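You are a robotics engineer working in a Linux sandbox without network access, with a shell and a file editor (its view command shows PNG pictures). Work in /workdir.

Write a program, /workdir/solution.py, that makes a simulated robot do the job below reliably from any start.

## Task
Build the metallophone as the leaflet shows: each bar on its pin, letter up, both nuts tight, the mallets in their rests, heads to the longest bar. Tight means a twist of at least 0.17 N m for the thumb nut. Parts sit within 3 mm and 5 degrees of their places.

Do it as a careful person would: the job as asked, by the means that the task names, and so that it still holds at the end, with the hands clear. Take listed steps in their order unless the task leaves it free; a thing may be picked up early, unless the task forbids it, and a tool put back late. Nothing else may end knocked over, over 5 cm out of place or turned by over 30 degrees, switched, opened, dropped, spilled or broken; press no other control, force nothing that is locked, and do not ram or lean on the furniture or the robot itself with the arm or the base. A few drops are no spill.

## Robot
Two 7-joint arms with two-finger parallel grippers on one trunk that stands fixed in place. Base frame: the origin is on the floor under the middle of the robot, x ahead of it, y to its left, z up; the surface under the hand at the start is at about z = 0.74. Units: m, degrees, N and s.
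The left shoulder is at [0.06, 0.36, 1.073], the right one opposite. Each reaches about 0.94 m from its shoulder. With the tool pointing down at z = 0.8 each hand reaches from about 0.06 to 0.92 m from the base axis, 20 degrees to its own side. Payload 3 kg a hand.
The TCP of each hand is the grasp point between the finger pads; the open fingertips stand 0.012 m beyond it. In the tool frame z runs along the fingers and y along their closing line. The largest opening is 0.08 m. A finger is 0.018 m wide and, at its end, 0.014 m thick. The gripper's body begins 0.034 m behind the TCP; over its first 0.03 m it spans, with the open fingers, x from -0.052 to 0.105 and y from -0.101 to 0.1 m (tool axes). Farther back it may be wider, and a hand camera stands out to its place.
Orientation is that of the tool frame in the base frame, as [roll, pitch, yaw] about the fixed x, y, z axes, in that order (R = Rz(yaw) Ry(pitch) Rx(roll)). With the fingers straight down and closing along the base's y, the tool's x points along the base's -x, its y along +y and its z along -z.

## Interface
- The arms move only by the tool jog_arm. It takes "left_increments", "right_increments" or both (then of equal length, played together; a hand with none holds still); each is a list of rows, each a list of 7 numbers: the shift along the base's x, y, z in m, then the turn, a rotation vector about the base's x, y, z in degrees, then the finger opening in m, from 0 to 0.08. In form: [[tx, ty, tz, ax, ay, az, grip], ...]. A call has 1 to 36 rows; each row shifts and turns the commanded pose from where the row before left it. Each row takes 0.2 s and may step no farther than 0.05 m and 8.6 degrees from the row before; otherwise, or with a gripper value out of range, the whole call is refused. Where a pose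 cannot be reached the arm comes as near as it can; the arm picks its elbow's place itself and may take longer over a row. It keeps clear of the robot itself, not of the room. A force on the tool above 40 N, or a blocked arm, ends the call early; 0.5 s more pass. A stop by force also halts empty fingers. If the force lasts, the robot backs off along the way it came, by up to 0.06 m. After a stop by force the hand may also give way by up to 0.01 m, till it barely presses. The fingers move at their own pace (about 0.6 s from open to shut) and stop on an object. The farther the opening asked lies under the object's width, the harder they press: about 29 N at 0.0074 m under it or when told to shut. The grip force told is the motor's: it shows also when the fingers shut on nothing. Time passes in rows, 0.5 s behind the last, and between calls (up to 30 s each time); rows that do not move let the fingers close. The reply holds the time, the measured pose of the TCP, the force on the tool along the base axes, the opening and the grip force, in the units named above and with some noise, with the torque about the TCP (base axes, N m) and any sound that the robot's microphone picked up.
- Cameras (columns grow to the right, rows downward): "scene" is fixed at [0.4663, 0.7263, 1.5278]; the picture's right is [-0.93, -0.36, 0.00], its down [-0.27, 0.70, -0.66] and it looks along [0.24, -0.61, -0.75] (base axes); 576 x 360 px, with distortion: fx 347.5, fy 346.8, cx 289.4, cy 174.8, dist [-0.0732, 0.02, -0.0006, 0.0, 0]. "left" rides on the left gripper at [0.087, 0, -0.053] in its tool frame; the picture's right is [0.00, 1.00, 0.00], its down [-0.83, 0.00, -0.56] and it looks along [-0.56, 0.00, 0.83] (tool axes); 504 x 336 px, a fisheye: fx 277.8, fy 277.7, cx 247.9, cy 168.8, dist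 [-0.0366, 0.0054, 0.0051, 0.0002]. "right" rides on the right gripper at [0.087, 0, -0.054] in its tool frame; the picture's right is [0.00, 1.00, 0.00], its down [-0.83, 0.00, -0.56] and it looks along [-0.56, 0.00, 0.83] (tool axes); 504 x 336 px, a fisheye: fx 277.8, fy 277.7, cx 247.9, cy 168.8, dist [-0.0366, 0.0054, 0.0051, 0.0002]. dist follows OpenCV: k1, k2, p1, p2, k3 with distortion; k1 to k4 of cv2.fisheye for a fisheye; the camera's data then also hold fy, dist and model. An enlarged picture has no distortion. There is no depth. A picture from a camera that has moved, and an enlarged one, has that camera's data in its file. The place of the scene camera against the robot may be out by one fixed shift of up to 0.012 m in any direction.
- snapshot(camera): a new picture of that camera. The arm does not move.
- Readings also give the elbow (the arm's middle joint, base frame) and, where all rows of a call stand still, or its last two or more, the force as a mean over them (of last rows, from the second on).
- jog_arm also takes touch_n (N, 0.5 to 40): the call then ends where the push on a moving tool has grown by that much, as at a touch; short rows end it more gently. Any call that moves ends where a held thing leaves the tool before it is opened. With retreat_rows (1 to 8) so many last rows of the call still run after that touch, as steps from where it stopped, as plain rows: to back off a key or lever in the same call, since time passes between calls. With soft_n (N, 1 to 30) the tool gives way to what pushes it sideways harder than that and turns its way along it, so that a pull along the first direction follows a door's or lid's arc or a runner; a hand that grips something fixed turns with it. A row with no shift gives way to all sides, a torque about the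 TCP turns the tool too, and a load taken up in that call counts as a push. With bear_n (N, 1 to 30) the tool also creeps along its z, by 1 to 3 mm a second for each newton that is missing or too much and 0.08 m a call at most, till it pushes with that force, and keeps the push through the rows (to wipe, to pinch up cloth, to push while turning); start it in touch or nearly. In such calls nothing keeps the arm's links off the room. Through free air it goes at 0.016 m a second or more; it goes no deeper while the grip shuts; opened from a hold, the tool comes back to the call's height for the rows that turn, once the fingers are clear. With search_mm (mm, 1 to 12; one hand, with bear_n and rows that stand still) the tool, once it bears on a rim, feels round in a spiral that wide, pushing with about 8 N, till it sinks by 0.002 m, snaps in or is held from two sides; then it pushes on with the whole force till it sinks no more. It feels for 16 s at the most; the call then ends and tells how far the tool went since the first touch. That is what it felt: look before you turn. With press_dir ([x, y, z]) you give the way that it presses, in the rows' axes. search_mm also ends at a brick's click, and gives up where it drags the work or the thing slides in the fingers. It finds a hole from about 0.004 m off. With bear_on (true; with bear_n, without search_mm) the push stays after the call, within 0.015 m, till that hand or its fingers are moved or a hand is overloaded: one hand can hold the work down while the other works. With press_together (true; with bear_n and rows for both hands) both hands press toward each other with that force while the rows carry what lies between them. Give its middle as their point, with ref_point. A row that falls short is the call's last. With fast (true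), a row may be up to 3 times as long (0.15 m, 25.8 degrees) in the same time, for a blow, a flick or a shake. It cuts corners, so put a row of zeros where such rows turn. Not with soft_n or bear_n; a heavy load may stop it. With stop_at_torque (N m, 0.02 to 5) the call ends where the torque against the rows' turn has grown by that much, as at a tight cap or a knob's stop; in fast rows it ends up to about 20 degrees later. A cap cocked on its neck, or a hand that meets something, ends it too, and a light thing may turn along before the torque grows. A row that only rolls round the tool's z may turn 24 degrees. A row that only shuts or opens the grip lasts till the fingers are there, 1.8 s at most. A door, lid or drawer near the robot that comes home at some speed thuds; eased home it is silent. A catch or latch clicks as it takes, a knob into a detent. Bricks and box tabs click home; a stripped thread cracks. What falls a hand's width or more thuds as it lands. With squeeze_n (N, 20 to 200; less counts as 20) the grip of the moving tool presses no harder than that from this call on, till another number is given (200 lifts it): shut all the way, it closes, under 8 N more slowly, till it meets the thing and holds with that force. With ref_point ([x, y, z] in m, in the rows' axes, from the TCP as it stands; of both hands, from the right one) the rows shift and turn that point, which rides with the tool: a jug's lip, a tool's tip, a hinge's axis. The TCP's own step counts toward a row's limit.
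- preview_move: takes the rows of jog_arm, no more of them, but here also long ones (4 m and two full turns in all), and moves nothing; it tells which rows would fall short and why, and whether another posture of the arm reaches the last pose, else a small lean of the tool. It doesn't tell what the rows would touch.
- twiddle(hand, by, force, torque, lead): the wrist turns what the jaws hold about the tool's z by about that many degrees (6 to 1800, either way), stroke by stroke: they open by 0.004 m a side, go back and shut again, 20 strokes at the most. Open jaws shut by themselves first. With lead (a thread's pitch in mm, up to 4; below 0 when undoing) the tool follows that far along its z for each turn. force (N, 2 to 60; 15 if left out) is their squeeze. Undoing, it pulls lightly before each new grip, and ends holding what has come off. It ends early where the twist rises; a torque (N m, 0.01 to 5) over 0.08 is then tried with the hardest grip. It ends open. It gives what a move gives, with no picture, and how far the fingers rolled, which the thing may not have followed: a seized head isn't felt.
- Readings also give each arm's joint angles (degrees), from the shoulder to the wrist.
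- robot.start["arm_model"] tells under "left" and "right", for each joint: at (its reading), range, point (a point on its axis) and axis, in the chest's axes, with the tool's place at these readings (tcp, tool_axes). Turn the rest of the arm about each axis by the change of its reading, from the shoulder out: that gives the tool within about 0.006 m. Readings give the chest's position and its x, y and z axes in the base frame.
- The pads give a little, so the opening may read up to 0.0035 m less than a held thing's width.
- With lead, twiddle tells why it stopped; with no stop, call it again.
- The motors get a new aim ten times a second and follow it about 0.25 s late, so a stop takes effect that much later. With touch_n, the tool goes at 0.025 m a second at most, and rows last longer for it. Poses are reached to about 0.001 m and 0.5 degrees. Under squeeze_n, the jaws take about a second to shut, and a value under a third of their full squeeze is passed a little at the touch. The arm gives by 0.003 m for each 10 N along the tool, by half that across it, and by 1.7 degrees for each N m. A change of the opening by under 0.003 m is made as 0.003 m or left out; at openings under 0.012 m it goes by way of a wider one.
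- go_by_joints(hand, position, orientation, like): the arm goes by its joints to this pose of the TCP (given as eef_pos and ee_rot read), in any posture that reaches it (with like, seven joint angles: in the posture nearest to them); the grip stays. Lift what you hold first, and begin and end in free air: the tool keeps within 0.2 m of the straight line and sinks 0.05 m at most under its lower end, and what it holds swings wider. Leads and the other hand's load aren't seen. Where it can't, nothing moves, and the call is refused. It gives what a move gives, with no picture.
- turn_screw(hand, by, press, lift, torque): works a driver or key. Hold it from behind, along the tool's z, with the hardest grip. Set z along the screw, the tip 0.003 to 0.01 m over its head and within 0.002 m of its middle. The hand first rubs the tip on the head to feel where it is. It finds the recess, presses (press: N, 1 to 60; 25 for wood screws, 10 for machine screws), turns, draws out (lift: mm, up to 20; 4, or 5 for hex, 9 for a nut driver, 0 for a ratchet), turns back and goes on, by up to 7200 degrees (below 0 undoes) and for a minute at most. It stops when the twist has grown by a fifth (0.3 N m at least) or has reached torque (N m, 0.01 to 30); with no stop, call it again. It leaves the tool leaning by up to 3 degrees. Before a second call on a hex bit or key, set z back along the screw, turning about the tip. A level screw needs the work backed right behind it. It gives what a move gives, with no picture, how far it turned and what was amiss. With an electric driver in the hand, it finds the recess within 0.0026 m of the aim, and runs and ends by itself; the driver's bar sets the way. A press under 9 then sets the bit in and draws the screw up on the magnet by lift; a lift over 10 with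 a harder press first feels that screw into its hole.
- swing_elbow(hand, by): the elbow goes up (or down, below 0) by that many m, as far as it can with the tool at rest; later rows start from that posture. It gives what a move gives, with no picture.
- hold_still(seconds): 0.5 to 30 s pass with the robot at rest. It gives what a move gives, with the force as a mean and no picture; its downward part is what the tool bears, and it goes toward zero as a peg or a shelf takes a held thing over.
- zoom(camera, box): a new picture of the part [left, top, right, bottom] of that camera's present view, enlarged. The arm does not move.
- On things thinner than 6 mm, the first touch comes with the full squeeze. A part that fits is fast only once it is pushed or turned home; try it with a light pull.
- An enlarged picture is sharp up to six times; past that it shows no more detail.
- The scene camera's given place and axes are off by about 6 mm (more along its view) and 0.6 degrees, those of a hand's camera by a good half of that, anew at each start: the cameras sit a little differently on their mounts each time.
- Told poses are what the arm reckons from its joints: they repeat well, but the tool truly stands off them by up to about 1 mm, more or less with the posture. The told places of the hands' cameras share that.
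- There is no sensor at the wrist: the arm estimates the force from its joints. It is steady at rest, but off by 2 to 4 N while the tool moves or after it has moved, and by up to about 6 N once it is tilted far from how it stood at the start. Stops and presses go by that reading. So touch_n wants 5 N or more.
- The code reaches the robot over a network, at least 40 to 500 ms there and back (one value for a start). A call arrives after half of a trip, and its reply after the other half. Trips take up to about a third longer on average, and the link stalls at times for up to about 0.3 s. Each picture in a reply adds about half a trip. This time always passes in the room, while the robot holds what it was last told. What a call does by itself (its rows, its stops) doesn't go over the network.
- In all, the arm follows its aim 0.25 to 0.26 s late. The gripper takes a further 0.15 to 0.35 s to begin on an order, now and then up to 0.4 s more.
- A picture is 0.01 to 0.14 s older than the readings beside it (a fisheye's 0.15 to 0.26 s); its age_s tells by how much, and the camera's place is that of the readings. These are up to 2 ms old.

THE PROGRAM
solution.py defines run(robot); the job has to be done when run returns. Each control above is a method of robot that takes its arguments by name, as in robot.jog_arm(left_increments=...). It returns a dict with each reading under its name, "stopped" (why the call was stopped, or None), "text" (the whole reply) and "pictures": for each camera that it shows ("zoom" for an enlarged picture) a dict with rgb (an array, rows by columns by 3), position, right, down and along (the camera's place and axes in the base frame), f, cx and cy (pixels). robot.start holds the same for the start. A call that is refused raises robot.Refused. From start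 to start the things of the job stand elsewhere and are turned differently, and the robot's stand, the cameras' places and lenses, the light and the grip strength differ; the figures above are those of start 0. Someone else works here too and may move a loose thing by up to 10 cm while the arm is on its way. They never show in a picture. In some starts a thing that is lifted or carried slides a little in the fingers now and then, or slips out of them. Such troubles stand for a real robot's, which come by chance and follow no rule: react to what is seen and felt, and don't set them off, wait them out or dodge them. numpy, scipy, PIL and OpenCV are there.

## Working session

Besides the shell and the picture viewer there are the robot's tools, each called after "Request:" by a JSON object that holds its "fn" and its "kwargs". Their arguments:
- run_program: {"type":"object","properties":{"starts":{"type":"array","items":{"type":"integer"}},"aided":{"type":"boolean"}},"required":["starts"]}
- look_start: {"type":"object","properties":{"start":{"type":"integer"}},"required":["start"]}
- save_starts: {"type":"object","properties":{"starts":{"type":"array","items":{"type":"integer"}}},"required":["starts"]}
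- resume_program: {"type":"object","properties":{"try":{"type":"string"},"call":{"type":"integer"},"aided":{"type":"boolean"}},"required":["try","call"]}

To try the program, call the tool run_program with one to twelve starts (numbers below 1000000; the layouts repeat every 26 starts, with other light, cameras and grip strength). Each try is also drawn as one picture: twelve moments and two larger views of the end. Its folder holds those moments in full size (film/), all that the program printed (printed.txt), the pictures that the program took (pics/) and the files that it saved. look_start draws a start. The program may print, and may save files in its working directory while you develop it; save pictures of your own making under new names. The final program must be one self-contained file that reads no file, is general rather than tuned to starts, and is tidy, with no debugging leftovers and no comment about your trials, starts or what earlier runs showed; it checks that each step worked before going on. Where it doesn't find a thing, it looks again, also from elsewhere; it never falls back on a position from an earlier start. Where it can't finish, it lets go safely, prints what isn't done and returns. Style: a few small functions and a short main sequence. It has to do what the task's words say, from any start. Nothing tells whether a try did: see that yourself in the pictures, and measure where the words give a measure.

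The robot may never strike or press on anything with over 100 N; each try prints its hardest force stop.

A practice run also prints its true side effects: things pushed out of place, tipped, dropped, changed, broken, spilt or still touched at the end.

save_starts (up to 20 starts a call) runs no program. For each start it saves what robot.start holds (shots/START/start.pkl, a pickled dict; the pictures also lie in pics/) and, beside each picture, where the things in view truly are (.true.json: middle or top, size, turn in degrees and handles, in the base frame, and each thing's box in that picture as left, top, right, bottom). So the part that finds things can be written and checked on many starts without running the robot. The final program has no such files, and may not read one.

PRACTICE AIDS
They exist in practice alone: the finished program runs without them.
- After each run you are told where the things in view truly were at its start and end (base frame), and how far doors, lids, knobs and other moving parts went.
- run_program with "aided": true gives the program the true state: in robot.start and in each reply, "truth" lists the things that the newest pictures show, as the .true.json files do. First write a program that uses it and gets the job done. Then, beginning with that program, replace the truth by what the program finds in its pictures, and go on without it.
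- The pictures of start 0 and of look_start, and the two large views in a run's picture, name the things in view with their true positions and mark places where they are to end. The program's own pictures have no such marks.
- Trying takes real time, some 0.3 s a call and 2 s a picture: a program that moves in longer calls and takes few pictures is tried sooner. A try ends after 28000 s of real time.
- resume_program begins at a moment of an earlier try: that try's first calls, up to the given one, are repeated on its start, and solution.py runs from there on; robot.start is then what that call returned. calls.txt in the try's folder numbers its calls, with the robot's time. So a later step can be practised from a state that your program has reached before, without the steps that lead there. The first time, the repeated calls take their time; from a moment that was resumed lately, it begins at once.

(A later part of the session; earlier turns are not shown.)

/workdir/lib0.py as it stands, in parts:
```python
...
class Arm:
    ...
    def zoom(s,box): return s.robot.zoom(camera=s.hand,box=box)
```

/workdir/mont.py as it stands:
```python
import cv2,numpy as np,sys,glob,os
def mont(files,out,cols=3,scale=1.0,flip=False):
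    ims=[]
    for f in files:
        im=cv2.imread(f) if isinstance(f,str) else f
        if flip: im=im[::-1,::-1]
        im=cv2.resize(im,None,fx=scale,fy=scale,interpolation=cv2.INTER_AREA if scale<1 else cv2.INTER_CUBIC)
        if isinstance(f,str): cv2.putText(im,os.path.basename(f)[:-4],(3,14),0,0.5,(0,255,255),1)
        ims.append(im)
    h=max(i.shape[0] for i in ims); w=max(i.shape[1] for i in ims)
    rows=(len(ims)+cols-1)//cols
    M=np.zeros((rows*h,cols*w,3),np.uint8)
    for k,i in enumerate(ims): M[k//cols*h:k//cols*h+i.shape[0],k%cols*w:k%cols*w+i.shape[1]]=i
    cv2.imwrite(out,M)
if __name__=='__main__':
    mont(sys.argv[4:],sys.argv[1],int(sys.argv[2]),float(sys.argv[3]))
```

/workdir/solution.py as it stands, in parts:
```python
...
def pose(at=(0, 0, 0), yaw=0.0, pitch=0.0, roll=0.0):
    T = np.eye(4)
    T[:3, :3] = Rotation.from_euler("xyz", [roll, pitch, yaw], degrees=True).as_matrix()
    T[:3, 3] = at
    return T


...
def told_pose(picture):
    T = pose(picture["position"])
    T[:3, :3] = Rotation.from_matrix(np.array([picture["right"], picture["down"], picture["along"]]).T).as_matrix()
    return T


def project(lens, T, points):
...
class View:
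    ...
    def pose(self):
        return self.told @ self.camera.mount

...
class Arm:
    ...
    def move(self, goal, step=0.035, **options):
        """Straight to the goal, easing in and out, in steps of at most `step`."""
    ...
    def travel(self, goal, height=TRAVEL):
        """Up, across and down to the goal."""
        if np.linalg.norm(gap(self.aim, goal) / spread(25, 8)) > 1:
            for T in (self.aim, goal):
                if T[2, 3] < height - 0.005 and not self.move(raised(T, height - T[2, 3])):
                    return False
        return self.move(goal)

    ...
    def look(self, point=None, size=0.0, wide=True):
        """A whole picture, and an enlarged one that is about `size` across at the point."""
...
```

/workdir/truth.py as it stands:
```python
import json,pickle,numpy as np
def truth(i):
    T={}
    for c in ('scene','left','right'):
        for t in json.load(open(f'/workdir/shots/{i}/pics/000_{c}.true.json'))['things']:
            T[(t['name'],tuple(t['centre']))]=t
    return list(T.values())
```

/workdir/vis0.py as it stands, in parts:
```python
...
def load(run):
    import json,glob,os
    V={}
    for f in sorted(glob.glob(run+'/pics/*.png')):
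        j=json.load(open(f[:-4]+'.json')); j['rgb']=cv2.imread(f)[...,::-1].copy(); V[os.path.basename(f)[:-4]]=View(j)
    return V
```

```bash
cd /workdir && cat src/f_find.py src/g_job.py src/z_dev.py
```

```text
# ---------------------------------------------------------------- finding things

LOOSE = spread(8, (3, 3, 5))                    # how far a lying part may be from its guess
LEVEL = spread((5, 5, 0.3), (0.03, 0.03, 2))    # the frame stands flat on the table
HELD = spread((4, 1, 2), (1, 3, 1))
SURE = 0.55                                     # the support that a true fit has at the least


class Mishap(Exception):
    """A step went wrong in a way that another attempt may mend."""


class Unfinished(Exception):
    """A step can't be done."""


class Bench:
    """The arms, the frame and the parts."""

    def __init__(self, robot):
        self.arms = [Arm(robot, "left"), Arm(robot, "right")]
        self.frame, self.parts = Part("frame", draw_frame(), 14, 22, (0, -19, 19)), list_parts()

    def use(self, arm):
        """Sends the other arm out of this one's way."""
        for other in self.arms:
            if other is not arm:
                other.park()
        return arm

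    def solids(self, but=None):
        things = [p for p in [self.frame] + self.parts if p is not but and p.pose is not None]
        return [box for p in things for box in p.model.solids(p.pose)]

    def note(self, part, T):
        """Takes down a part's pose; what sits on the frame goes with it."""
        if part is self.frame and part.pose is not None:
            for other in self.parts:
                if other.seated:
                    other.pose = T @ inv(part.pose) @ other.pose
        part.pose = T


def measure(bench, part, views, reach, guess=None, slack=None):
    """Fits the part to the views; tells whether they show it there."""
    hiders = bench.solids(but=part)
    slack = slack if slack is not None else LEVEL if part is bench.frame else LOOSE
    T = fit([(part.model, part.pose if guess is None else guess, slack)], views, reach, hiders)[0]
    sure = support(part.model, T, views, hiders)
    dbg_fit(part, views, T, part.pose if guess is None else guess, sure, hiders)  #dev
    if sure > SURE:
        bench.note(part, T)
    return sure > SURE


def lettering(bar, T, view):
    """How far the colours where the bar's letter belongs stand out from those of its plain middle."""
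    end = -BARS[bar.name.split()[0]] / 2
    letter, plain = (view.read(view.rgb, apply(T, np.dstack([*np.mgrid[x - 5:x + 5, -6:7], np.full((10, 13), 6)]) * MM))
                     for x in (end + 15, end + 42))
    return np.linalg.norm(letter - np.median(plain, (0, 1)), axis=2).mean() / np.linalg.norm(np.median(plain, (0, 1)))


def recognise(bench, part, views, low=(0.52, -0.65), high=(1.0, 0.78), lift=0.0):
    """Searches the views for the part, lying at about the table's height plus `lift`."""
    yaws = np.arange(0, 360 if part.kind == "mallet" else 180, {"nut": 180, "bar": 4}.get(part.kind, 1.5))
    z = TABLE + lift + {"frame": 0, "nut": 5, "mallet": 16}.get(part.kind, 11) * MM
    slack = LEVEL * (2, 2, 10, 1, 1, 2) if part is bench.frame else spread((10, 10, 5), (2, 2, 5))
    twins = [p.pose for p in bench.parts if p.name == part.name and p is not part and p.pose is not None]
    best = (SURE + 0.1, None, None)
    for score, guess in search(part.model, views, low, high, z, yaws, 3 if part.kind == "bar" else 6):
        view = max(views, key=lambda v: v.shows(guess[:3, 3], 30) + unit(v.eye - guess[:3, 3])[2])
        for turn in (0, 180) if part is bench.frame else (0,):
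            T = fit([(part.model, guess @ pose(yaw=turn), slack)], [view], 9)[0]
            merit = support(part.model, T, [view]) + min(score, 0.4)
            if merit > best[0] and score > 0.08 and all(np.linalg.norm((T - twin)[:3, 3]) > 0.018 for twin in twins):
                best = (merit, T, view)
    merit, T, view = best
    if T is not None and part.kind == "bar":
        T = max((T, T @ pose(yaw=180)), key=lambda way: lettering(part, way, view))
    log("recognise", part.name, round(merit, 2), T, *([round(lettering(part, w, view), 2) for w in (T, T @ pose(yaw=180))] if T is not None and part.kind == "bar" else []))  #dev
    if T is not None:
        bench.note(part, T)
    return T is not None


def overview(bench, x=0.63):
    """Pictures of the whole table from above."""
    views = []
    for arm, ys in zip(bench.arms, ((0.48, 0.26, 0.05), (-0.36, -0.14))):
        bench.use(arm).grip(WIDE)
        for y in ys:
            arm.travel(pose((x, y, TABLE + 0.29), 180))
            views += arm.look()
    return views


def calibrate(bench, arm):
    """Learns how the hand's camera sits, from close looks at the nearest bars from four sides."""
    bars = [p for p in bench.parts if p.kind == "bar" and p.pose is not None]
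    bars = sorted(bars, key=lambda p: np.linalg.norm(p.pose[:3, 3] - arm.shoulder))[:4]
    if not bars:
        return False
    middle, views = pose(bars[0].pose[:3, 3]), []
    straight = arm.heading(middle)[0] - wrap(arm.heading(middle)[0] - 180 + 45 * arm.sign)
    for turn, lean in ((-120, 0), (-40, -22), (60, 0), (130, -22)):
        bench.use(arm).travel(middle @ pose(yaw=straight + turn, pitch=lean) @ pose_mm(z=110))
        views += arm.look(middle[:3, 3], 0.15)
    for reach in (9, 2):
        poses = fit([(p.model, p.pose, spread(8, (0.2, 0.2, 3))) for p in bars], views, reach, camera=arm.camera)
        for bar, T in zip(bars, poses):
            bar.pose = T
    log("calibrate", arm.side, (gap(np.eye(4), arm.camera.mount) / spread(1, 1)).round(2), [round(support(bars[0].model, bars[0].pose, [v]), 2) for v in views], *[p.pose for p in bars])  #dev
    return all(support(bars[0].model, bars[0].pose, [view]) > SURE for view in views[::2])


def survey(bench):
    """Calibrates both cameras and finds everything."""
    todo = list(bench.arms)
    for _ in range(3):
        views = overview(bench)
        for arm in bench.arms:
            arm.camera.balance([view for view in views if view.camera is arm.camera])
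        for bar in bench.parts[1:9]:
            recognise(bench, bar, views)
        todo = [arm for arm in todo if not calibrate(bench, arm)]
        if not todo:
            break
    else:
        raise Unfinished("the cameras could not be calibrated")
    for part in [bench.frame] + bench.parts:
        recognise(bench, part, views)
    for a, b in (bench.parts[10:12], bench.parts[12:14]):
        if a.pose is not None and b.pose is not None and a.pose[1, 3] < b.pose[1, 3]:
            a.pose, b.pose = b.pose, a.pose


def look_at(bench, arm, point, height=0.1, size=0.12):
    """Takes pictures of a point from the nearest place that shows it well."""
    places = [pose((*point[:2], max(point[2] + height, TRAVEL)), yaw) @ pose_mm(back)
              for yaw in range(0, 360, 15) for back in (0, 40, 80, 130)]
    options = [(np.linalg.norm((T[:3, 3] - point)[:2]) * 3000 + abs(a.heading(T)[0] - a.heading(a.aim)[0]) + 300 * (a is not arm), i, a)
               for i, T in enumerate(places) for a in bench.arms if a.reaches(T)]
    if not options:
        return []
    _, i, arm = min(options, key=lambda option: option[0])
    bench.use(arm).opening = WIDE
    arm.travel(places[i])
    return arm.look(point, size)


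def locate(bench, arm, part):
    """Looks for a part that isn't where it was: round that place first, then all over the table."""
    if part.pose is not None:
        middle = part.pose[:3, 3]
        views = look_at(bench, arm, np.r_[middle[:2], TABLE], 0.24, 0.3)
        for lift in (0.0, 0.04):
            if views and recognise(bench, part, views[:1], middle[:2] - 0.14, middle[:2] + 0.14, lift):
                return
    for x in (0.63, 0.72):
        views = overview(bench, x)
        if any(recognise(bench, part, views, lift=lift) for lift in (0.0, 0.04)):
            return
    raise Unfinished(f"the {part.name} is nowhere to be seen")


# ---------------------------------------------------------------- handling things

PLAY = 0.009    # how much wider than a part the fingers come down


def keep_out(bench):
    """The table, and the room behind and beside the trays' far ends, where other things stand."""
    ys = [p.pose[1, 3] for p in bench.parts + [bench.frame] if p.pose is not None]
    bench.span = min(ys + list(getattr(bench, "span", ys))), max(ys + list(getattr(bench, "span", ys)))
    return [(pose((0.8, 0, TABLE - 0.5)), np.array([1, 1, 0.5])),
            (pose((1.3, bench.span[0] - 0.535, TABLE)), np.array([0.49, 0.5, 0.15])),
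            (pose((1.3, bench.span[1] + 0.535, TABLE)), np.array([0.49, 0.5, 0.15]))]


def crowding(T, opening, boxes):
    """How many points of a hand at T lie inside the boxes."""
    points = np.vstack([apply(box, np.stack(np.meshgrid(*[np.linspace(-h, h, 2 + int(h / 0.004)) for h in half[:2]], [-half[2], 0]), -1).reshape(-1, 3))
                        for box, half in hand_boxes(T, opening)])
    return sum(np.all(np.abs(apply(inv(box), points)) < half, 1).sum() for box, half in boxes
               if np.linalg.norm(box[:3, 3] - T[:3, 3]) < np.linalg.norm(half) + 0.15)


def grasps(part):
    """Ways to hold the part, as (cost, the hand's pose in the part's axes)."""
    for rank, x in enumerate(part.holds):
        for turn in part.turns if part.kind == "nut" else (0, 180):
            for lean in (0,) if part.kind == "nut" else (0, 12, 22, 30, -12, -22):
                z = part.tips + 12 * np.cos(np.radians(lean)) + 7 * abs(np.sin(np.radians(lean)))
                wall = pose_mm(0, WALL_Y, yaw=WALL_YAW) if part.kind == "frame" else np.eye(4)
                cost = 14 * rank + abs(lean) * (1 if lean > 0 else 1.5) + 60 * (part.kind == "bar" and turn != 0)
                yield cost, wall @ pose_mm(x, 0, z, yaw=turn, pitch=-lean)


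def settled(T):
    """The pose made level, unless it truly leans."""
    return pose(T[:3, 3], yaw_of(T)) if tilt_of(T) < 4 else T


def choose(bench, part, goals, failed=()):
    """The best (arm, grasp, goal) among goals (cost, pose), or None if no hand reaches."""
    here, options = settled(part.pose), []
    for arm in bench.arms:
        for cost, grasp in grasps(part):
            start = here @ grasp
            if arm.reaches(start) and arm.reaches(raised(start, 0.06)):
                cost += 100 * sum(np.linalg.norm(gap(start, T) / spread(8, 20)) < 1 for T in failed)
                for extra, goal in goals:
                    if arm.reaches(goal @ grasp):
                        turn = abs(arm.heading(start)[0] - arm.heading(goal @ grasp)[0])
                        wrist = max(arm.heading(T)[1] for T in (start, goal @ grasp))
                        options.append((cost + extra + turn / 20 + wrist / 50, arm, grasp, goal))
    boxes, best = bench.solids(but=part) + keep_out(bench), (np.inf, None)
    for cost, arm, grasp, goal in sorted(options, key=lambda option: option[0]):
        if cost >= best[0]:
            break
        hits = crowding(here @ grasp, part.width + PLAY, boxes) + crowding(raised(goal @ grasp, part.drop), part.width, boxes)
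        best = min(best, (cost + 150 * np.log1p(hits), (arm, grasp, goal)), key=lambda option: option[0])
    log("choose", part.name, round(best[0]), *([best[1][0].side, best[1][1], best[1][2]] if best[1] else []))  #dev
    return best[1]


def focus(part, T, hand):
    """Where to look closely: at the part, between the fingers and the camera."""
    return T[:3, 3] if part.kind == "nut" else apply(hand, (0.03, 0, hand[:3, 2] @ (T - hand)[:3, 3]))


def pick(bench, arm, part, grasp):
    """Looks at the part while coming down, grips it and lifts it a little; gives its pose in the hand."""
    bench.use(arm)
    planned = part.pose
    views = [v for x in part.sights for v in look_at(bench, arm, apply(part.pose, (x * MM, 0, 0)), size=0.08)]
    bench.use(arm)
    for height, opening, reach in ((0.07, WIDE, 6), (0.022, part.width + 0.03, 2)):
        arm.opening = opening
        arm.travel(raised(settled(part.pose) @ grasp, height)) if reach > 2 else arm.move(raised(settled(part.pose) @ grasp, height))
        latest = arm.look(focus(part, part.pose, settled(part.pose) @ grasp), 0.12)
        views += latest
        if not measure(bench, part, views, reach) or support(part.model, part.pose, latest, bench.solids(but=part)) < SURE:
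            raise Mishap("it isn't where it was")
    goal = settled(part.pose) @ grasp
    arm.grip(part.width + PLAY)
    if not arm.feel(goal, 0.005) and arm.at[2, 3] > goal[2, 3] + 0.002:
        raise Mishap("the fingers met something")
    arm.grip(0)
    held = inv(arm.at) @ part.pose
    log("gripped", arm.width, held, (gap(goal, arm.at) / spread(1, 1)).round(1), arm.force)  #dev
    if abs(arm.width - part.width) > 0.004:
        raise Mishap("the fingers missed it")
    return held


def check_hold(bench, arm, part, held, size=0.12):
    """Looks at the held part; gives its pose in the hand and the pictures."""
    if abs(arm.width - part.width) > 0.004:
        raise Mishap("it slipped out")
    views = arm.look(focus(part, arm.at @ held, arm.at), size)
    if not any(measure(bench, part, views, reach, arm.at @ held, HELD * max(1, reach / 4)) for reach in (2, 6, 14)):
        raise Mishap("it moved in the fingers")
    log("held", inv(arm.at) @ part.pose)  #dev
    return inv(arm.at) @ part.pose, views


def anchor(bench, part, views):
    """The frame's pose as far as this part goes: bars go by the pin rail, and nuts by their stud."""
    if not any(measure(bench, bench.frame, views, reach) for reach in (2, 6)):
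        raise Mishap("the frame isn't where it was")
    frame, rail = bench.frame.pose, bench.parts[0]
    if part.kind == "bar" and measure(bench, rail, views, 1.4, slack=spread((1, 1, 0.1), (0.03, 0.03, 0.1))):
        return rail.pose @ inv(rail.seat)
    if part.kind == "nut":
        stud = fit([(draw_stud(), frame @ part.seat, spread((0.7, 0.7, 0.05), 0.01))], views, 1.4, part.model.solids(part.pose))[0]
        log("stud", gap(frame @ part.seat, stud)[:3] * 1000)  #dev
        return stud @ inv(part.seat)
    return frame


def miss(part, T, goal):
    """How far off, sideways, the part's holes would come down."""
    xs = {"rail": (-STUD_X, STUD_X), "strip": (-STUD_X, STUD_X), "mallet": (-50, 85), "nut": (0,)}.get(part.kind, (0, 35))
    points = np.outer(xs, (MM, 0, 0))
    return np.linalg.norm((apply(T, points) - apply(goal, points))[:, :2], axis=1).max()


def put(bench, arm, part, held, place):
    """Carries the held part over its place on the frame, lines it up by eye and lowers it."""
    seating = np.allclose(place[:3, 3], part.seat[:3, 3])
    hover, drop = (part.hover, part.drop) if seating else (0.015, 0.0005)
    arm.move(raised(arm.aim, 0.02), 0.01)
    arm.travel(raised(bench.frame.pose @ place @ inv(held), hover + 0.012))
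    for attempt in range(6):
        held, views = check_hold(bench, arm, part, held)
        goal = (anchor(bench, part, views) if seating else bench.frame.pose) @ place
        off = miss(part, part.pose, goal)
        log("align", round(off * 1000, 2), (gap(goal, part.pose) / spread(1, 1)).round(2))  #dev
        if attempt and off < (0.5 + 0.1 * attempt) * MM or not seating:
            break
        if attempt:
            arm.move(raised(arm.aim, 0.006) @ pose(yaw=1.5))
        arm.move(raised(goal @ inv(held), hover))
    goal = raised(goal @ inv(held), drop)
    down = pose(goal[:3, 3] - arm.at[:3, 3]) @ arm.aim
    down[:3, 3] = goal[:3, 3]
    arm.feel(down)
    log("lowered", (gap(goal, arm.at) / spread(1, 1)).round(2), arm.force)  #dev
    held, _ = check_hold(bench, arm, part, held)
    return held


def let_go(arm, part):
    arm.grip(part.width + 0.006)
    arm.move(raised(arm.aim, 0.03), 0.01)


def inspect(bench, arm, part):
    """Looks where a part has come to lie."""
    arm.opening = WIDE
    arm.move(raised(arm.aim, 0.03))
    views = arm.look(focus(part, part.pose, raised(arm.at, -0.06)), 0.14)
    if part.kind == "mallet":
        views += look_at(bench, arm, apply(part.pose, (0.104, 0, 0)))
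    if not any(measure(bench, part, views, reach) for reach in (2, 9)):
        raise Mishap("it isn't where it was put")
    if part is not bench.frame:
        measure(bench, bench.frame, views, 2)


def offset(bench, part):
    """How far the part is from its seat: sideways and up in mm, and in degrees."""
    T = min((part.pose @ pose(yaw=turn) for turn in part.turns), key=lambda T: np.linalg.norm(gap(bench.frame.pose @ part.seat, T)[3:]))
    off = gap(bench.frame.pose @ part.seat, T) / spread(1, 1)
    log("offset", part.name, off.round(2))  #dev
    return T, np.hypot(*off[:2]), abs(off[2]), np.linalg.norm(off[4:] if part.kind == "mallet" else off[3:5] if part.kind == "nut" else off[3:])


def bring_frame_near(bench):
    """Sets the frame between the trays, studs to the back, where both hands reach it."""
    frame = bench.frame
    ys = np.array([p.pose[1, 3] for p in bench.parts if p.kind == "bar" and p.pose is not None])
    middle = (ys[ys > frame.pose[1, 3]].min() + ys[ys < frame.pose[1, 3]].max()) / 2
    goal = pose((0.68, middle, TABLE), -90)
    arm, grasp, _ = choose(bench, frame, [(0, goal)])
    held = pick(bench, arm, frame, grasp)
    arm.move(raised(arm.aim, 0.032), 0.01)
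    arm.move(raised(goal @ inv(held), 0.032), 0.02)
    arm.move(goal @ inv(held), 0.004)
    frame.pose = goal
    let_go(arm, frame)
    inspect(bench, arm, frame)


def install(bench, part):
    for _ in range(4):
        frame = bench.frame.pose
        goals = [(cost, frame @ place @ pose(yaw=turn)) for cost, place in ((0, part.seat), (45, part.rest)) for turn in part.turns]
        arm, grasp, goal = choose(bench, part, goals)
        held = pick(bench, arm, part, grasp)
        held = put(bench, arm, part, held, inv(frame) @ goal)
        if part.kind == "nut": raise Unfinished("nut")  #dev
        let_go(arm, part)
        part.pose = goal
        inspect(bench, arm, part)
        T, aside, up, angle = offset(bench, part)
        if aside < 2.5 and up < 1.5 and angle < 4:
            part.pose, part.seated = T, True
            return
    raise Unfinished(f"the {part.name} isn't in place")


def run(robot):
    bench = Bench(robot)
    dbg_start(robot, bench)  #dev
    try:
        survey(bench)
        bring_frame_near(bench)
        for part in bench.parts:
            install(bench, part)
    except (Unfinished, Mishap) as reason:
        print("Not done:", reason)
    dbg_end(bench)  #dev


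_D = dict(t=0, n=0, k=0)
def _fmt(a):
    if isinstance(a, np.ndarray) and a.shape == (4, 4):
        e = Rotation.from_matrix(a[:3, :3]).as_euler("xyz", degrees=True)
        return "[%.1f %.1f %.1f|%.1f %.1f %.2f]" % (*(a[:3, 3] * 1000), *e)
    if isinstance(a, np.ndarray): return "(" + " ".join("%g" % round(float(v), 2) for v in a.ravel()) + ")"
    if isinstance(a, list): return "[" + " ".join(map(_fmt, a)) + "]"
    return str(a)
def log(*a):
    with open("log.txt", "a") as f: f.write("%d t%.0f " % (_D["n"], _D["t"]) + " ".join(map(_fmt, a)) + "\n")
def dbg_fit(part, views, T, guess, sure, hiders):
    _D["k"] += 1
    log("  fit#%d" % _D["k"], part.name, round(sure, 2), T, "d", (gap(guess, T) / spread(1, 1)).round(2))
    ims = []
    for v in views[-2:]:
        im = np.ascontiguousarray(v.lens["rgb"][..., ::-1]).copy()
        pl, out, off, cl, px = find_edges(v, part.model, T, 0.0015, hiders)
        for p, o, c, x in zip(v.pixels(pl), off, cl, px):
            cv2.circle(im, tuple(int(q) for q in np.round(p * 16)), 12, (0, 255, 0) if abs(o) < 2.5e-4 + .6 * x and c > .3 else (255, 0, 255), -1, cv2.LINE_AA, 4)
        ims.append(cv2.copyMakeBorder(im, 0, max(0, 504 - im.shape[0]), 0, max(0, 504 - im.shape[1]), 0)[:504, :504])
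    cv2.imwrite("fit%03d.jpg" % _D["k"], np.hstack(ims))
class _Spy:
    def __init__(s, r): s.r = r; s.start = r.start; s.Refused = r.Refused
    def __getattr__(s, name):
        def call(**k):
            out = getattr(s.r, name)(**k); _D["n"] += 1; _D["t"] = out.get("time_s", _D["t"])
            if out.get("stopped"): log("STOP", name, out["stopped"][:230])
            t = out.get("text", "")
            for line in t.split("\n"):
                if any(w in line.lower() for w in ("sound", "heard", "thud", "click", "crack", "short", "reach")) and not out.get("stopped"): log("TEXT", line[:200])
            if name == "twiddle": log("TWIDDLE", k, " / ".join(l for l in t.split("\n") if not l.startswith(("chest", "left_", "right_", "time_s")))[:500])
            return out
        return call
def dbg_start(robot, bench):
    for a in bench.arms: a.robot = _Spy(robot)
def dbg_end(bench):
    import pickle
    pickle.dump(dict(cams=[(a.camera.mount, a.camera.cast, a.aim, a.opening) for a in bench.arms], parts=[(p.pose, p.seated) for p in [bench.frame] + bench.parts], n=_D["n"]), open("state.pkl", "wb"))
```

```bash
cd /workdir && ls runs/013_start19 runs/013_start19/film | head -80 && cat runs/013_start19/log.txt | tail -40 && cat runs/013_start19/printed.txt | head -30 && tail -30 runs/013_start19/calls.txt | cut -c1-220
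```

```text
runs/013_start19:
calls.txt
film
film.png
fit001.jpg
fit002.jpg
fit003.jpg
fit004.jpg
fit005.jpg
fit006.jpg
fit007.jpg
fit008.jpg
fit009.jpg
fit010.jpg
fit011.jpg
fit012.jpg
fit013.jpg
fit014.jpg
log.txt
pics
printed.txt
solution.py
state.pkl

runs/013_start19/film:
00_0s.png
01_11s.png
02_22s.png
03_39s.png
04_53s.png
05_67s.png
06_84s.png
07_122s.png
08_137s.png
09_155s.png
10_173s.png
11_186s.png
55 t91 recognise red bar 1.28 [842.1 -175.9 755.1|-0.7 0.2 0.28] 0.58 0.02
55 t91 recognise orange bar 1.19 [671.2 385.2 754.7|-1.3 -0.3 -0.09] 0.47 0.01
55 t91 recognise yellow bar 1.28 [855.6 324.4 754.3|1.2 0.2 0.10] 0.23 0.02
55 t91 recognise green bar 1.22 [659.3 -236.0 752.9|-1.2 -0.1 0.33] 0.57 0.01
55 t91 recognise teal bar 1.21 [856.2 384.2 753.6|-1.2 0.4 -0.52] 0.51 0.02
55 t91 recognise blue bar 1.35 [658.1 -177.3 754.5|-0.7 0.0 0.18] 0.7 0.02
55 t91 recognise purple bar 1.24 [671.2 325.5 754.8|1.2 -0.2 -0.24] 0.65 0.01
55 t91 recognise white bar 1.22 [842.6 -234.2 754.0|-1.1 -0.8 0.08] 0.15 0.02
55 t91 recognise keeper strip 0.78 [755.0 -287.5 751.9|-0.4 0.1 0.48]
55 t91 recognise thumb nut 1.23 [597.6 -331.9 744.6|-0.0 -0.1 0.00]
55 t91 recognise thumb nut 1.17 [608.1 480.8 744.5|-0.1 0.0 -0.00]
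55 t91 recognise mallet 1.27 [764.0 482.6 755.7|-0.0 -0.3 -0.16]
55 t91 recognise mallet 0.66 [826.2 388.7 755.0|0.0 0.1 65.22]
55 t91 choose frame 1 left [0.0 1.3 34.0|0.0 0.0 -174.80] [680.0 74.2 740.0|0.0 0.0 -90.00]
61 t135   fit#1 frame 0.61 [735.7 77.3 738.9|0.0 0.0 -84.24] d (0.65 0.3 0.2 0 -0 -0.12)
64 t137   fit#2 frame 0.7 [735.4 77.5 739.2|0.0 0.0 -84.15] d (-0.16 -0.22 0.35 0 0 0.08)
67 t142 gripped 0.0141 [0.2 1.9 -34.2|-0.1 0.1 174.64] (-0 -0.6 0.2 -0.1 0.1 0.2) (0.7 0.7 1.5)
75 t153   fit#3 frame 0.68 [680.9 74.3 739.9|0.0 0.0 -90.07] d (-0.11 0.92 -0.07 0 0 -0.07)
75 t153 choose pin rail 5 left [0.0 0.0 13.5|0.0 0.0 180.00] [752.9 74.2 773.9|0.0 0.0 -90.07]
80 t159   fit#4 pin rail 0.93 [765.3 437.0 753.5|0.1 0.4 -0.33] d (1.04 -0.74 -0.93 0.55 -0.19 -0.15)
83 t161   fit#5 pin rail 0.84 [765.4 437.0 753.3|0.2 0.1 -0.26] d (0.14 0.05 -0.17 0.03 -0.33 0.07)
86 t166 gripped 0.0175 [0.2 -0.0 -13.3|0.3 0.3 179.84] (-0.1 0 -0.2 0.1 0.2 0.2) (3.5 -0.3 0.3)
92 t174   fit#6 pin rail 0.88 [752.7 72.8 841.7|0.3 -0.7 -89.87] d (1.09 -0.33 -3.77 0 -0.55 -0)
92 t174 held [-0.9 0.3 -17.0|0.3 -0.3 179.83]
92 t174   fit#7 frame 0.7 [681.2 74.6 739.8|0.0 0.0 -89.95] d (-0.28 0.28 -0.17 0 0 0.12)
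92 t174 align 2.05 (1.91 -0.46 67.92 0.28 -0.7 0.08)
95 t175   fit#8 pin rail 0.9 [753.4 73.4 833.1|-0.1 -0.6 -89.81] d (0.68 -0.48 -0.42 -0.14 -0.43 0.06)
95 t175 held [-1.6 0.7 -17.4|0.1 -0.7 179.88]
95 t175   fit#9 frame 0.75 [680.7 74.3 739.7|0.0 0.0 -89.94] d (0.33 -0.47 -0.09 0 0 0)
95 t175 align 1.39 (0.92 0.67 59.38 -0.07 -0.63 0.13)
99 t178   fit#10 pin rail 0.89 [753.4 74.0 833.3|-0.1 -0.2 -89.91] d (0.04 0.35 -0.18 -0.19 -0.23 0.1)
99 t178 held [-1.6 0.4 -17.6|-0.1 -1.0 179.99]
99 t178   fit#11 frame 0.73 [681.1 74.5 739.6|0.0 0.0 -89.94] d (-0.18 0.36 -0.08 0 0 0)
99 t178 align 0.66 (0.52 0.32 59.66 -0.06 -0.16 0.02)
100 t181 STOP jog_arm stopped in row 12 (left hand): the force on the tool changed by as much as was asked; the commanded pose now lies on the row's line, as far along as the tool got
100 t181 lowered (0.61 -0.78 41.25 0.06 0.46 0.12) (0 -1 0.9)
102 t181   fit#12 pin rail 0.9 [753.5 73.8 815.9|-0.1 -1.1 -89.83] d (0.53 -0.3 0.06 -0.08 -0.66 -0.02)
102 t181 held [-2.2 0.7 -17.6|-0.1 -1.6 179.97]
107 t186   fit#13 pin rail 0.25 [753.1 68.3 764.0|-0.5 -1.9 -89.93] d (5.99 0.21 -9.96 -0.48 -1.85 0.13)
107 t186   fit#14 pin rail 0.41 [753.0 76.2 809.5|-1.8 1.0 -89.99] d (-1.92 0.11 35.53 -1.78 1 0.09)
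Not done: it isn't where it was put
78 159.4 s jog_arm
79 159.5 s snapshot
80 159.6 s zoom
81 161.2 s jog_arm
82 161.3 s snapshot
83 161.4 s zoom
84 162.9 s jog_arm
85 164.9 s jog_arm
86 166.1 s jog_arm
87 167.4 s jog_arm
88 169.1 s jog_arm
89 172.9 s jog_arm
90 173.9 s jog_arm
91 173.9 s snapshot
92 174.1 s zoom
93 175.4 s jog_arm
94 175.5 s snapshot
95 175.6 s zoom
96 177.0 s jog_arm
97 177.9 s jog_arm
98 178.0 s snapshot
99 178.2 s zoom
100 181.4 s jog_arm
101 181.5 s snapshot
102 181.6 s zoom
103 182.9 s jog_arm
104 184.5 s jog_arm
105 185.7 s jog_arm
106 185.8 s snapshot
107 185.9 s zoom
```

View /workdir/start0/pics/000_scene.png

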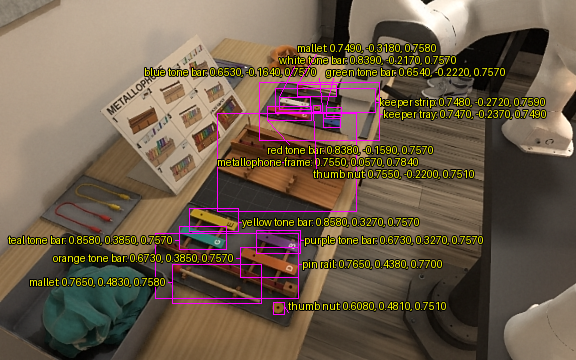

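```bash
cd /workdir && python3 -c "
import cv2,numpy as np
ims=[cv2.imread('runs/013_start19/fit%03d.jpg'%k) for k in (5,6,12)]
cv2.imwrite('tmp/m.png',np.vstack([i[:504] for i in ims]))"; head -22 runs/013_start19/log.txt | cut -c1-250; cat dev.py
```

```text
14 t22 recognise red bar 1.23 [841.0 -172.5 753.6|-0.5 0.8 0.38] 0.57 0.02
14 t22 recognise orange bar 1.16 [673.3 382.7 753.8|-1.2 -0.2 -0.16] 0.47 0.01
14 t22 recognise yellow bar 1.29 [856.1 321.4 754.4|1.3 0.4 0.17] 0.23 0.02
14 t22 recognise green bar 1.18 [661.0 -232.8 750.3|-1.2 0.6 0.38] 0.56 0.01
14 t22 recognise teal bar 1.22 [857.2 382.0 753.7|-1.2 0.4 -0.51] 0.51 0.02
14 t22 recognise blue bar 1.29 [659.7 -174.3 752.3|-0.6 0.7 0.30] 0.7 0.01
14 t22 recognise purple bar 1.24 [673.0 322.5 753.8|1.2 0.1 -0.14] 0.65 0.01
14 t22 recognise white bar 1.18 [840.9 -229.8 753.3|-1.2 0.1 0.37] 0.15 0.01
34 t60 calibrate left (2.06 0.2 -2.81 0.15 0.1 0.11) [0.93 0.78 0.9 0.76 0.93 0.79 0.96 0.77] [672.2 384.1 753.6|-1.2 -0.2 -0.21] [672.1 326.6 753.9|1.2 0.1 -0.23] [856.9 325.9 753.1|1.2 0.3 -0.47] [857.0 383.3 752.9|-1.1 0.3 -0.21]
55 t91 calibrate right (-1.19 -2.5 -4.5 -0.46 -0.27 -0.07) [0.75 0.96 0.89 0.92 0.83 0.9 0.97 0.91] [660.5 -234.7 753.4|-1.0 0.3 0.54] [659.8 -176.4 753.4|-0.5 0.6 0.73] [845.9 -233.3 752.6|-1.2 0.0 0.48] [844.4 -175.1 753.0|-0.5 0.6 0.44]
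55 t91 recognise frame 1.11 [735.3 78.0 738.7|-0.0 0.0 -84.12]
55 t91 recognise pin rail 1.09 [764.2 437.7 754.5|-0.4 0.6 -0.18]
55 t91 recognise red bar 1.28 [842.1 -175.9 755.1|-0.7 0.2 0.28] 0.58 0.02
55 t91 recognise orange bar 1.19 [671.2 385.2 754.7|-1.3 -0.3 -0.09] 0.47 0.01
55 t91 recognise yellow bar 1.28 [855.6 324.4 754.3|1.2 0.2 0.10] 0.23 0.02
55 t91 recognise green bar 1.22 [659.3 -236.0 752.9|-1.2 -0.1 0.33] 0.57 0.01
55 t91 recognise teal bar 1.21 [856.2 384.2 753.6|-1.2 0.4 -0.52] 0.51 0.02
55 t91 recognise blue bar 1.35 [658.1 -177.3 754.5|-0.7 0.0 0.18] 0.7 0.02
55 t91 recognise purple bar 1.24 [671.2 325.5 754.8|1.2 -0.2 -0.24] 0.65 0.01
55 t91 recognise white bar 1.22 [842.6 -234.2 754.0|-1.1 -0.8 0.08] 0.15 0.02
55 t91 recognise keeper strip 0.78 [755.0 -287.5 751.9|-0.4 0.1 0.48]
55 t91 recognise thumb nut 1.23 [597.6 -331.9 744.6|-0.0 -0.1 0.00]
import glob,os,json,pickle,sys
exec(''.join(open(f).read() for f in sorted(glob.glob('/workdir/src/[a-z]_*.py'))))
from truth import truth
from mont import mont
def true_pose(t):
    n=t['name']; c=np.array(t['centre'],float); y=t['yaw']
    if 'bar' in n: return n.split()[0],pose(c-[0,0,.003],y+90)
    if 'frame' in n: return 'frame',pose(c-[0,0,.0445],y)
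    if 'rail' in n: return 'rail',pose(c-[0,0,.0165],y)
    if 'strip' in n: return 'strip',pose(c-[0,0,.005],y)
    if 'nut' in n: return 'nut',pose(c-[0,0,.0065],0)
    if 'mallet' in n: return 'mallet',pose(c,y+180)
    return 'tray',pose(c,y)
MODELS=dict(frame=draw_frame(),rail=draw_rail(),strip=draw_strip(),nut=draw_nut(),mallet=draw_mallet(),**{c:draw_bar(c) for c in BARS})
```

View /workdir/tmp/m.png

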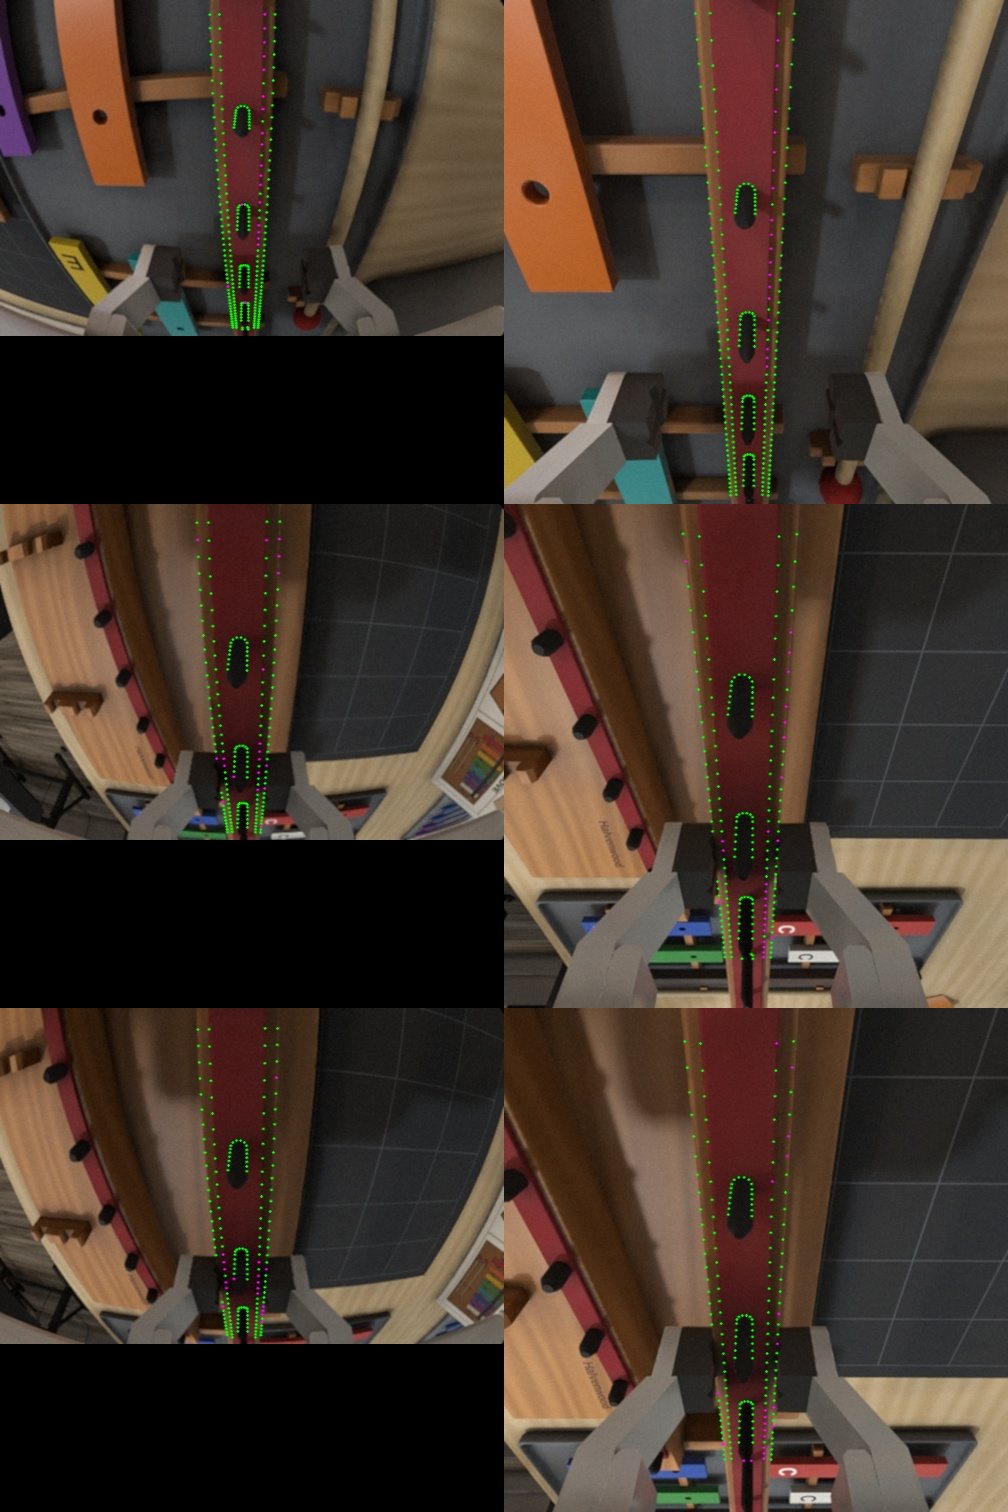

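```bash
cd /workdir && cat truth.py && ls shots/19 shots/19/pics && head -c 1500 shots/19/pics/000_left.true.json; echo; ls runs; cat t_choose.py
```

```text
import json,pickle,numpy as np
def truth(i):
    T={}
    for c in ('scene','left','right'):
        for t in json.load(open(f'/workdir/shots/{i}/pics/000_{c}.true.json'))['things']:
            T[(t['name'],tuple(t['centre']))]=t
    return list(T.values())
shots/19:
pics
start.pkl

shots/19/pics:
000_left.json
000_left.png
000_left.true.json
000_right.json
000_right.png
000_right.true.json
000_scene.json
000_scene.png
000_scene.true.json
{"time_s": 0.0, "things": [{"name": "metallophone frame", "centre": [0.736, 0.079, 0.784], "size": [0.37, 0.22, 0.089], "yaw": -84.0, "tilt": 0, "foot_top_z": [0.74, 0.829], "box": [27, 55, 243, 217]}, {"name": "pin rail", "centre": [0.765, 0.438, 0.77], "size": [0.368, 0.018, 0.033], "yaw": 0.0, "tilt": 0, "foot_top_z": [0.754, 0.787], "box": [315, 41, 378, 246]}, {"name": "keeper strip", "centre": [0.754, -0.287, 0.759], "size": [0.368, 0.018, 0.01], "yaw": 1.0, "tilt": 0, "foot_top_z": [0.754, 0.764], "box": [-39, 58, 40, 220]}, {"name": "red tone bar", "centre": [0.845, -0.174, 0.757], "size": [0.025, 0.15, 0.006], "yaw": -89.0, "tilt": 0, "foot_top_z": [0.754, 0.76], "box": [24, 160, 58, 216]}, {"name": "orange tone bar", "centre": [0.673, 0.385, 0.757], "size": [0.025, 0.142, 0.006], "yaw": -90.0, "tilt": 0, "foot_top_z": [0.754, 0.76], "box": [301, 55, 336, 147]}, {"name": "yellow tone bar", "centre": [0.858, 0.327, 0.757], "size": [0.025, 0.134, 0.006], "yaw": -90.0, "tilt": 0, "foot_top_z": [0.754, 0.76], "box": [264, 170, 281, 229]}, {"name": "green tone bar", "centre": [0.66, -0.235, 0.757], "size": [0.025, 0.13, 0.006], "yaw": -89.0, "tilt": 0, "foot_top_z": [0.754, 0.76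], "box": [-23, 79, 16, 148]}, {"name": "teal tone bar", "centre": [0.858, 0.385, 0.757], "size": [0.025, 0.123, 0.006], "yaw": -90.0, "tilt": 0, "foot_top_z": [0.754, 0.76], "box": [293, 173, 316, 226]}, {"name": "blue tone bar", "centre": [0.659, -0.177, 0.757], "size": [0.025, 0.116, 0.006], "ya
003_start1
004_start18
005_start18
006_start19
007_start0
008_start0
009_start19
011_start13
012_start0
012_start16
012_start17
012_start23
012_start5
013_start19
from dev import *
import types,time
def log(*a): print(*map(_fmt,a))
import dev; dev.log=log
from dev import _fmt
for i in map(int,sys.argv[1:]):
    s=pickle.load(open(f'shots/{i}/start.pkl','rb')); b=Bench(types.SimpleNamespace(start=s))
    T=sorted([true_pose(t) for t in truth(i)],key=lambda t:-t[1][1,3])
    for p in [b.frame]+b.parts:
        k=p.name.split()[0] if p.kind=='bar' else p.kind
        j=[n for n,_ in T].index(k); p.pose=T.pop(j)[1]
    ys = np.array([p.pose[1, 3] for p in b.parts if p.kind == "bar"]); f=b.frame
    middle = (ys[ys > f.pose[1, 3]].min() + ys[ys < f.pose[1, 3]].max()) / 2
    goal = pose((0.68, middle, TABLE), -90); t0=time.time(); choose(b,f,[(0,goal)]); f.pose=goal
    for p in b.parts:
        for k in range(2):
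            goals=[(c,goal@pl@pose(yaw=t)) for c,pl in((0,p.seat),(120,p.rest)) for t in p.turns]
            r=choose(b,p,goals); p.pose=r[2]
            if np.allclose(r[2][:3,3],(goal@p.seat)[:3,3]): break
    print(time.time()-t0)
```

View /workdir/runs/013_start19/film.png

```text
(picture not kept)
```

```bash
cd /workdir && ls runs/013_start19/pics | tail -12; ls runs/00[3-9]*/pics | grep -c zoom; ls tmp | head -80
```

```text
119_left.json
119_left.png
120_zoom.json
120_zoom.png
122_left.json
122_left.png
123_zoom.json
123_zoom.png
128_left.json
128_left.png
129_zoom.json
129_zoom.png
200
a.png
b.png
c.png
cal19.npy
cols.pkl
dims.pkl
m.png
sc0.png
sc18.png
sc9.png
```

```bash
cd /workdir && cp solution.py tmp/sol_013.py && cat > exp.sh <<'EOF'
# usage: sh exp.sh file.py  -> solution.py = src + file (whose run overrides)
cd /workdir; cat src/[a-z]_*.py $1 > solution.py
EOF
cat > tmp/e1.py <<'EOF'

def run(robot):
    import pickle, types
    s0 = pickle.load(open("/workdir/shots/19/start.pkl", "rb"))
    now = robot.start
    fake = dict(s0); fake.update({k: v for k, v in now.items() if k != "pictures"})
    L, R = [Arm(types.SimpleNamespace(start=fake), s) for s in ("left", "right")]
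    L.robot = R.robot = robot
    L.opening = 0
    def shots(tag):
        p = robot.snapshot(camera="scene")["pictures"]["scene"]
        T = told_pose(p)
        for k, y in enumerate((0.245, -0.095)):
            u, v = project(p, T, np.array([0.753, y, 0.825]))
            z = robot.zoom(camera="scene", box=[int(u - 24), int(v - 24), int(u + 24), int(v + 24)])
            cv2.imwrite(f"{tag}_s{k}.png", z["pictures"]["zoom"]["rgb"][..., ::-1])
        v = R.look(np.array([0.753, -0.095, 0.825]), 0.07)
        cv2.imwrite(f"{tag}_r.png", v[1].lens["rgb"][..., ::-1])
        print([t for t in z.get("truth", []) if "rail" in t["name"]] if isinstance(z.get("truth"), list) else z.get("truth"))
    R.travel(pose((0.753, -0.14, 0.89), -90))
    shots("a")
    R.move(pose((0.70, -0.12, 0.86), -140, -25))
    shots("b")
    r = robot.jog_arm(left_increments=[[0, 0, -0.002, 0, 0, 0, 0]] * 2 + [[0] * 7] * 3)
    print(r["left_eef_pos"], r["left_contact_force"], r["left_torque"])
    shots("c")
EOF
sh exp.sh tmp/e1.py
```

```text
(no output)
```

Request:
{"fn": "resume_program", "kwargs": {"try": "013_start19", "call": 100, "aided": true}}

```text
start 19: the program ran to its end; ended at 194 s after 18 calls; force stops 0; side effects: mp rail is still touched; picture: runs/014_start19/film.png
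truly, at the start (base frame, m): metallophone frame middle [0.736, 0.079, 0.784], turned -84.0 degrees; pin rail middle [0.765, 0.438, 0.77], turned 0.0 degrees; keeper strip middle [0.754, -0.287, 0.759], turned 1.0 degrees; red tone bar middle [0.845, -0.174, 0.757], turned -89.0 degrees; orange tone bar middle [0.673, 0.385, 0.757], turned -90.0 degrees; yellow tone bar middle [0.858, 0.327, 0.757], turned -90.0 degrees; green tone bar middle [0.66, -0.235, 0.757], turned -89.0 degrees; teal tone bar middle [0.858, 0.385, 0.757], turned -90.0 degrees; blue tone bar middle [0.659, -0.177, 0.757], turned -89.0 degrees; purple tone bar middle [0.673, 0.327, 0.757], turned -90.0 degrees; white tone bar middle [0.845, -0.232, 0.757], turned -89.0 degrees; mallet middle [0.765, 0.483, 0.758], turned 180.0 degrees; mallet middle [0.754, -0.332, 0.758], turned -179.0 degrees; thumb nut middle [0.608, 0.481, 0.751], turned 180.0 degrees; thumb nut middle [0.597, -0.332, 0.751], turned -179.0 degrees; pin rail tray middle [0.765, 0.403, 0.749], turned -90.0 degrees
truly, at the end (base frame, m): metallophone frame middle [0.681, 0.075, 0.784], turned -90.0 degrees; pin rail middle [0.754, 0.076, 0.83], turned -90.0 degrees; keeper strip middle [0.754, -0.287, 0.759], turned 1.0 degrees; red tone bar middle [0.845, -0.174, 0.757], turned -89.0 degrees; orange tone bar middle [0.673, 0.385, 0.757], turned -90.0 degrees; yellow tone bar middle [0.858, 0.327, 0.757], turned -90.0 degrees; green tone bar middle [0.66, -0.235, 0.757], turned -89.0 degrees; teal tone bar middle [0.858, 0.385, 0.757], turned -90.0 degrees; blue tone bar middle [0.659, -0.177, 0.757], turned -89.0 degrees; purple tone bar middle [0.673, 0.327, 0.757], turned -90.0 degrees; white tone bar middle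 [0.845, -0.232, 0.757], turned -89.0 degrees; mallet middle [0.765, 0.483, 0.758], turned 180.0 degrees; mallet middle [0.754, -0.332, 0.758], turned -179.0 degrees; thumb nut middle [0.608, 0.481, 0.751], turned 180.0 degrees; thumb nut middle [0.597, -0.332, 0.751], turned -179.0 degrees; keeper tray middle [0.753, -0.252, 0.749], turned -89.0 degrees
[{'name': 'pin rail', 'centre': [0.754, 0.076, 0.833], 'size': [0.368, 0.018, 0.033], 'yaw': -90.0, 'tilt': 0, 'foot_top_z': [0.817, 0.85]}]
[{'name': 'pin rail', 'centre': [0.754, 0.076, 0.833], 'size': [0.368, 0.018, 0.033], 'yaw': -90.0, 'tilt': 0, 'foot_top_z': [0.816, 0.85]}]
[0.754, 0.0753, 0.8301] [-0.9, -1.7, 1.1] [0.13, -0.19, 0.08]
[{'name': 'pin rail', 'centre': [0.754, 0.076, 0.83], 'size': [0.368, 0.018, 0.033], 'yaw': -90.0, 'tilt': 1, 'foot_top_z': [0.81, 0.85]}]
```

```bash
cd /workdir && python3 -c "
import cv2,numpy as np
d='runs/014_start19/'
R=[np.hstack([cv2.resize(cv2.imread(d+f'{t}_{k}.png'),(400,400)) for k in ('s0','s1','r')]) for t in 'abc']
cv2.imwrite('tmp/m.png',np.vstack(R))"
```

```text
(no output)
```

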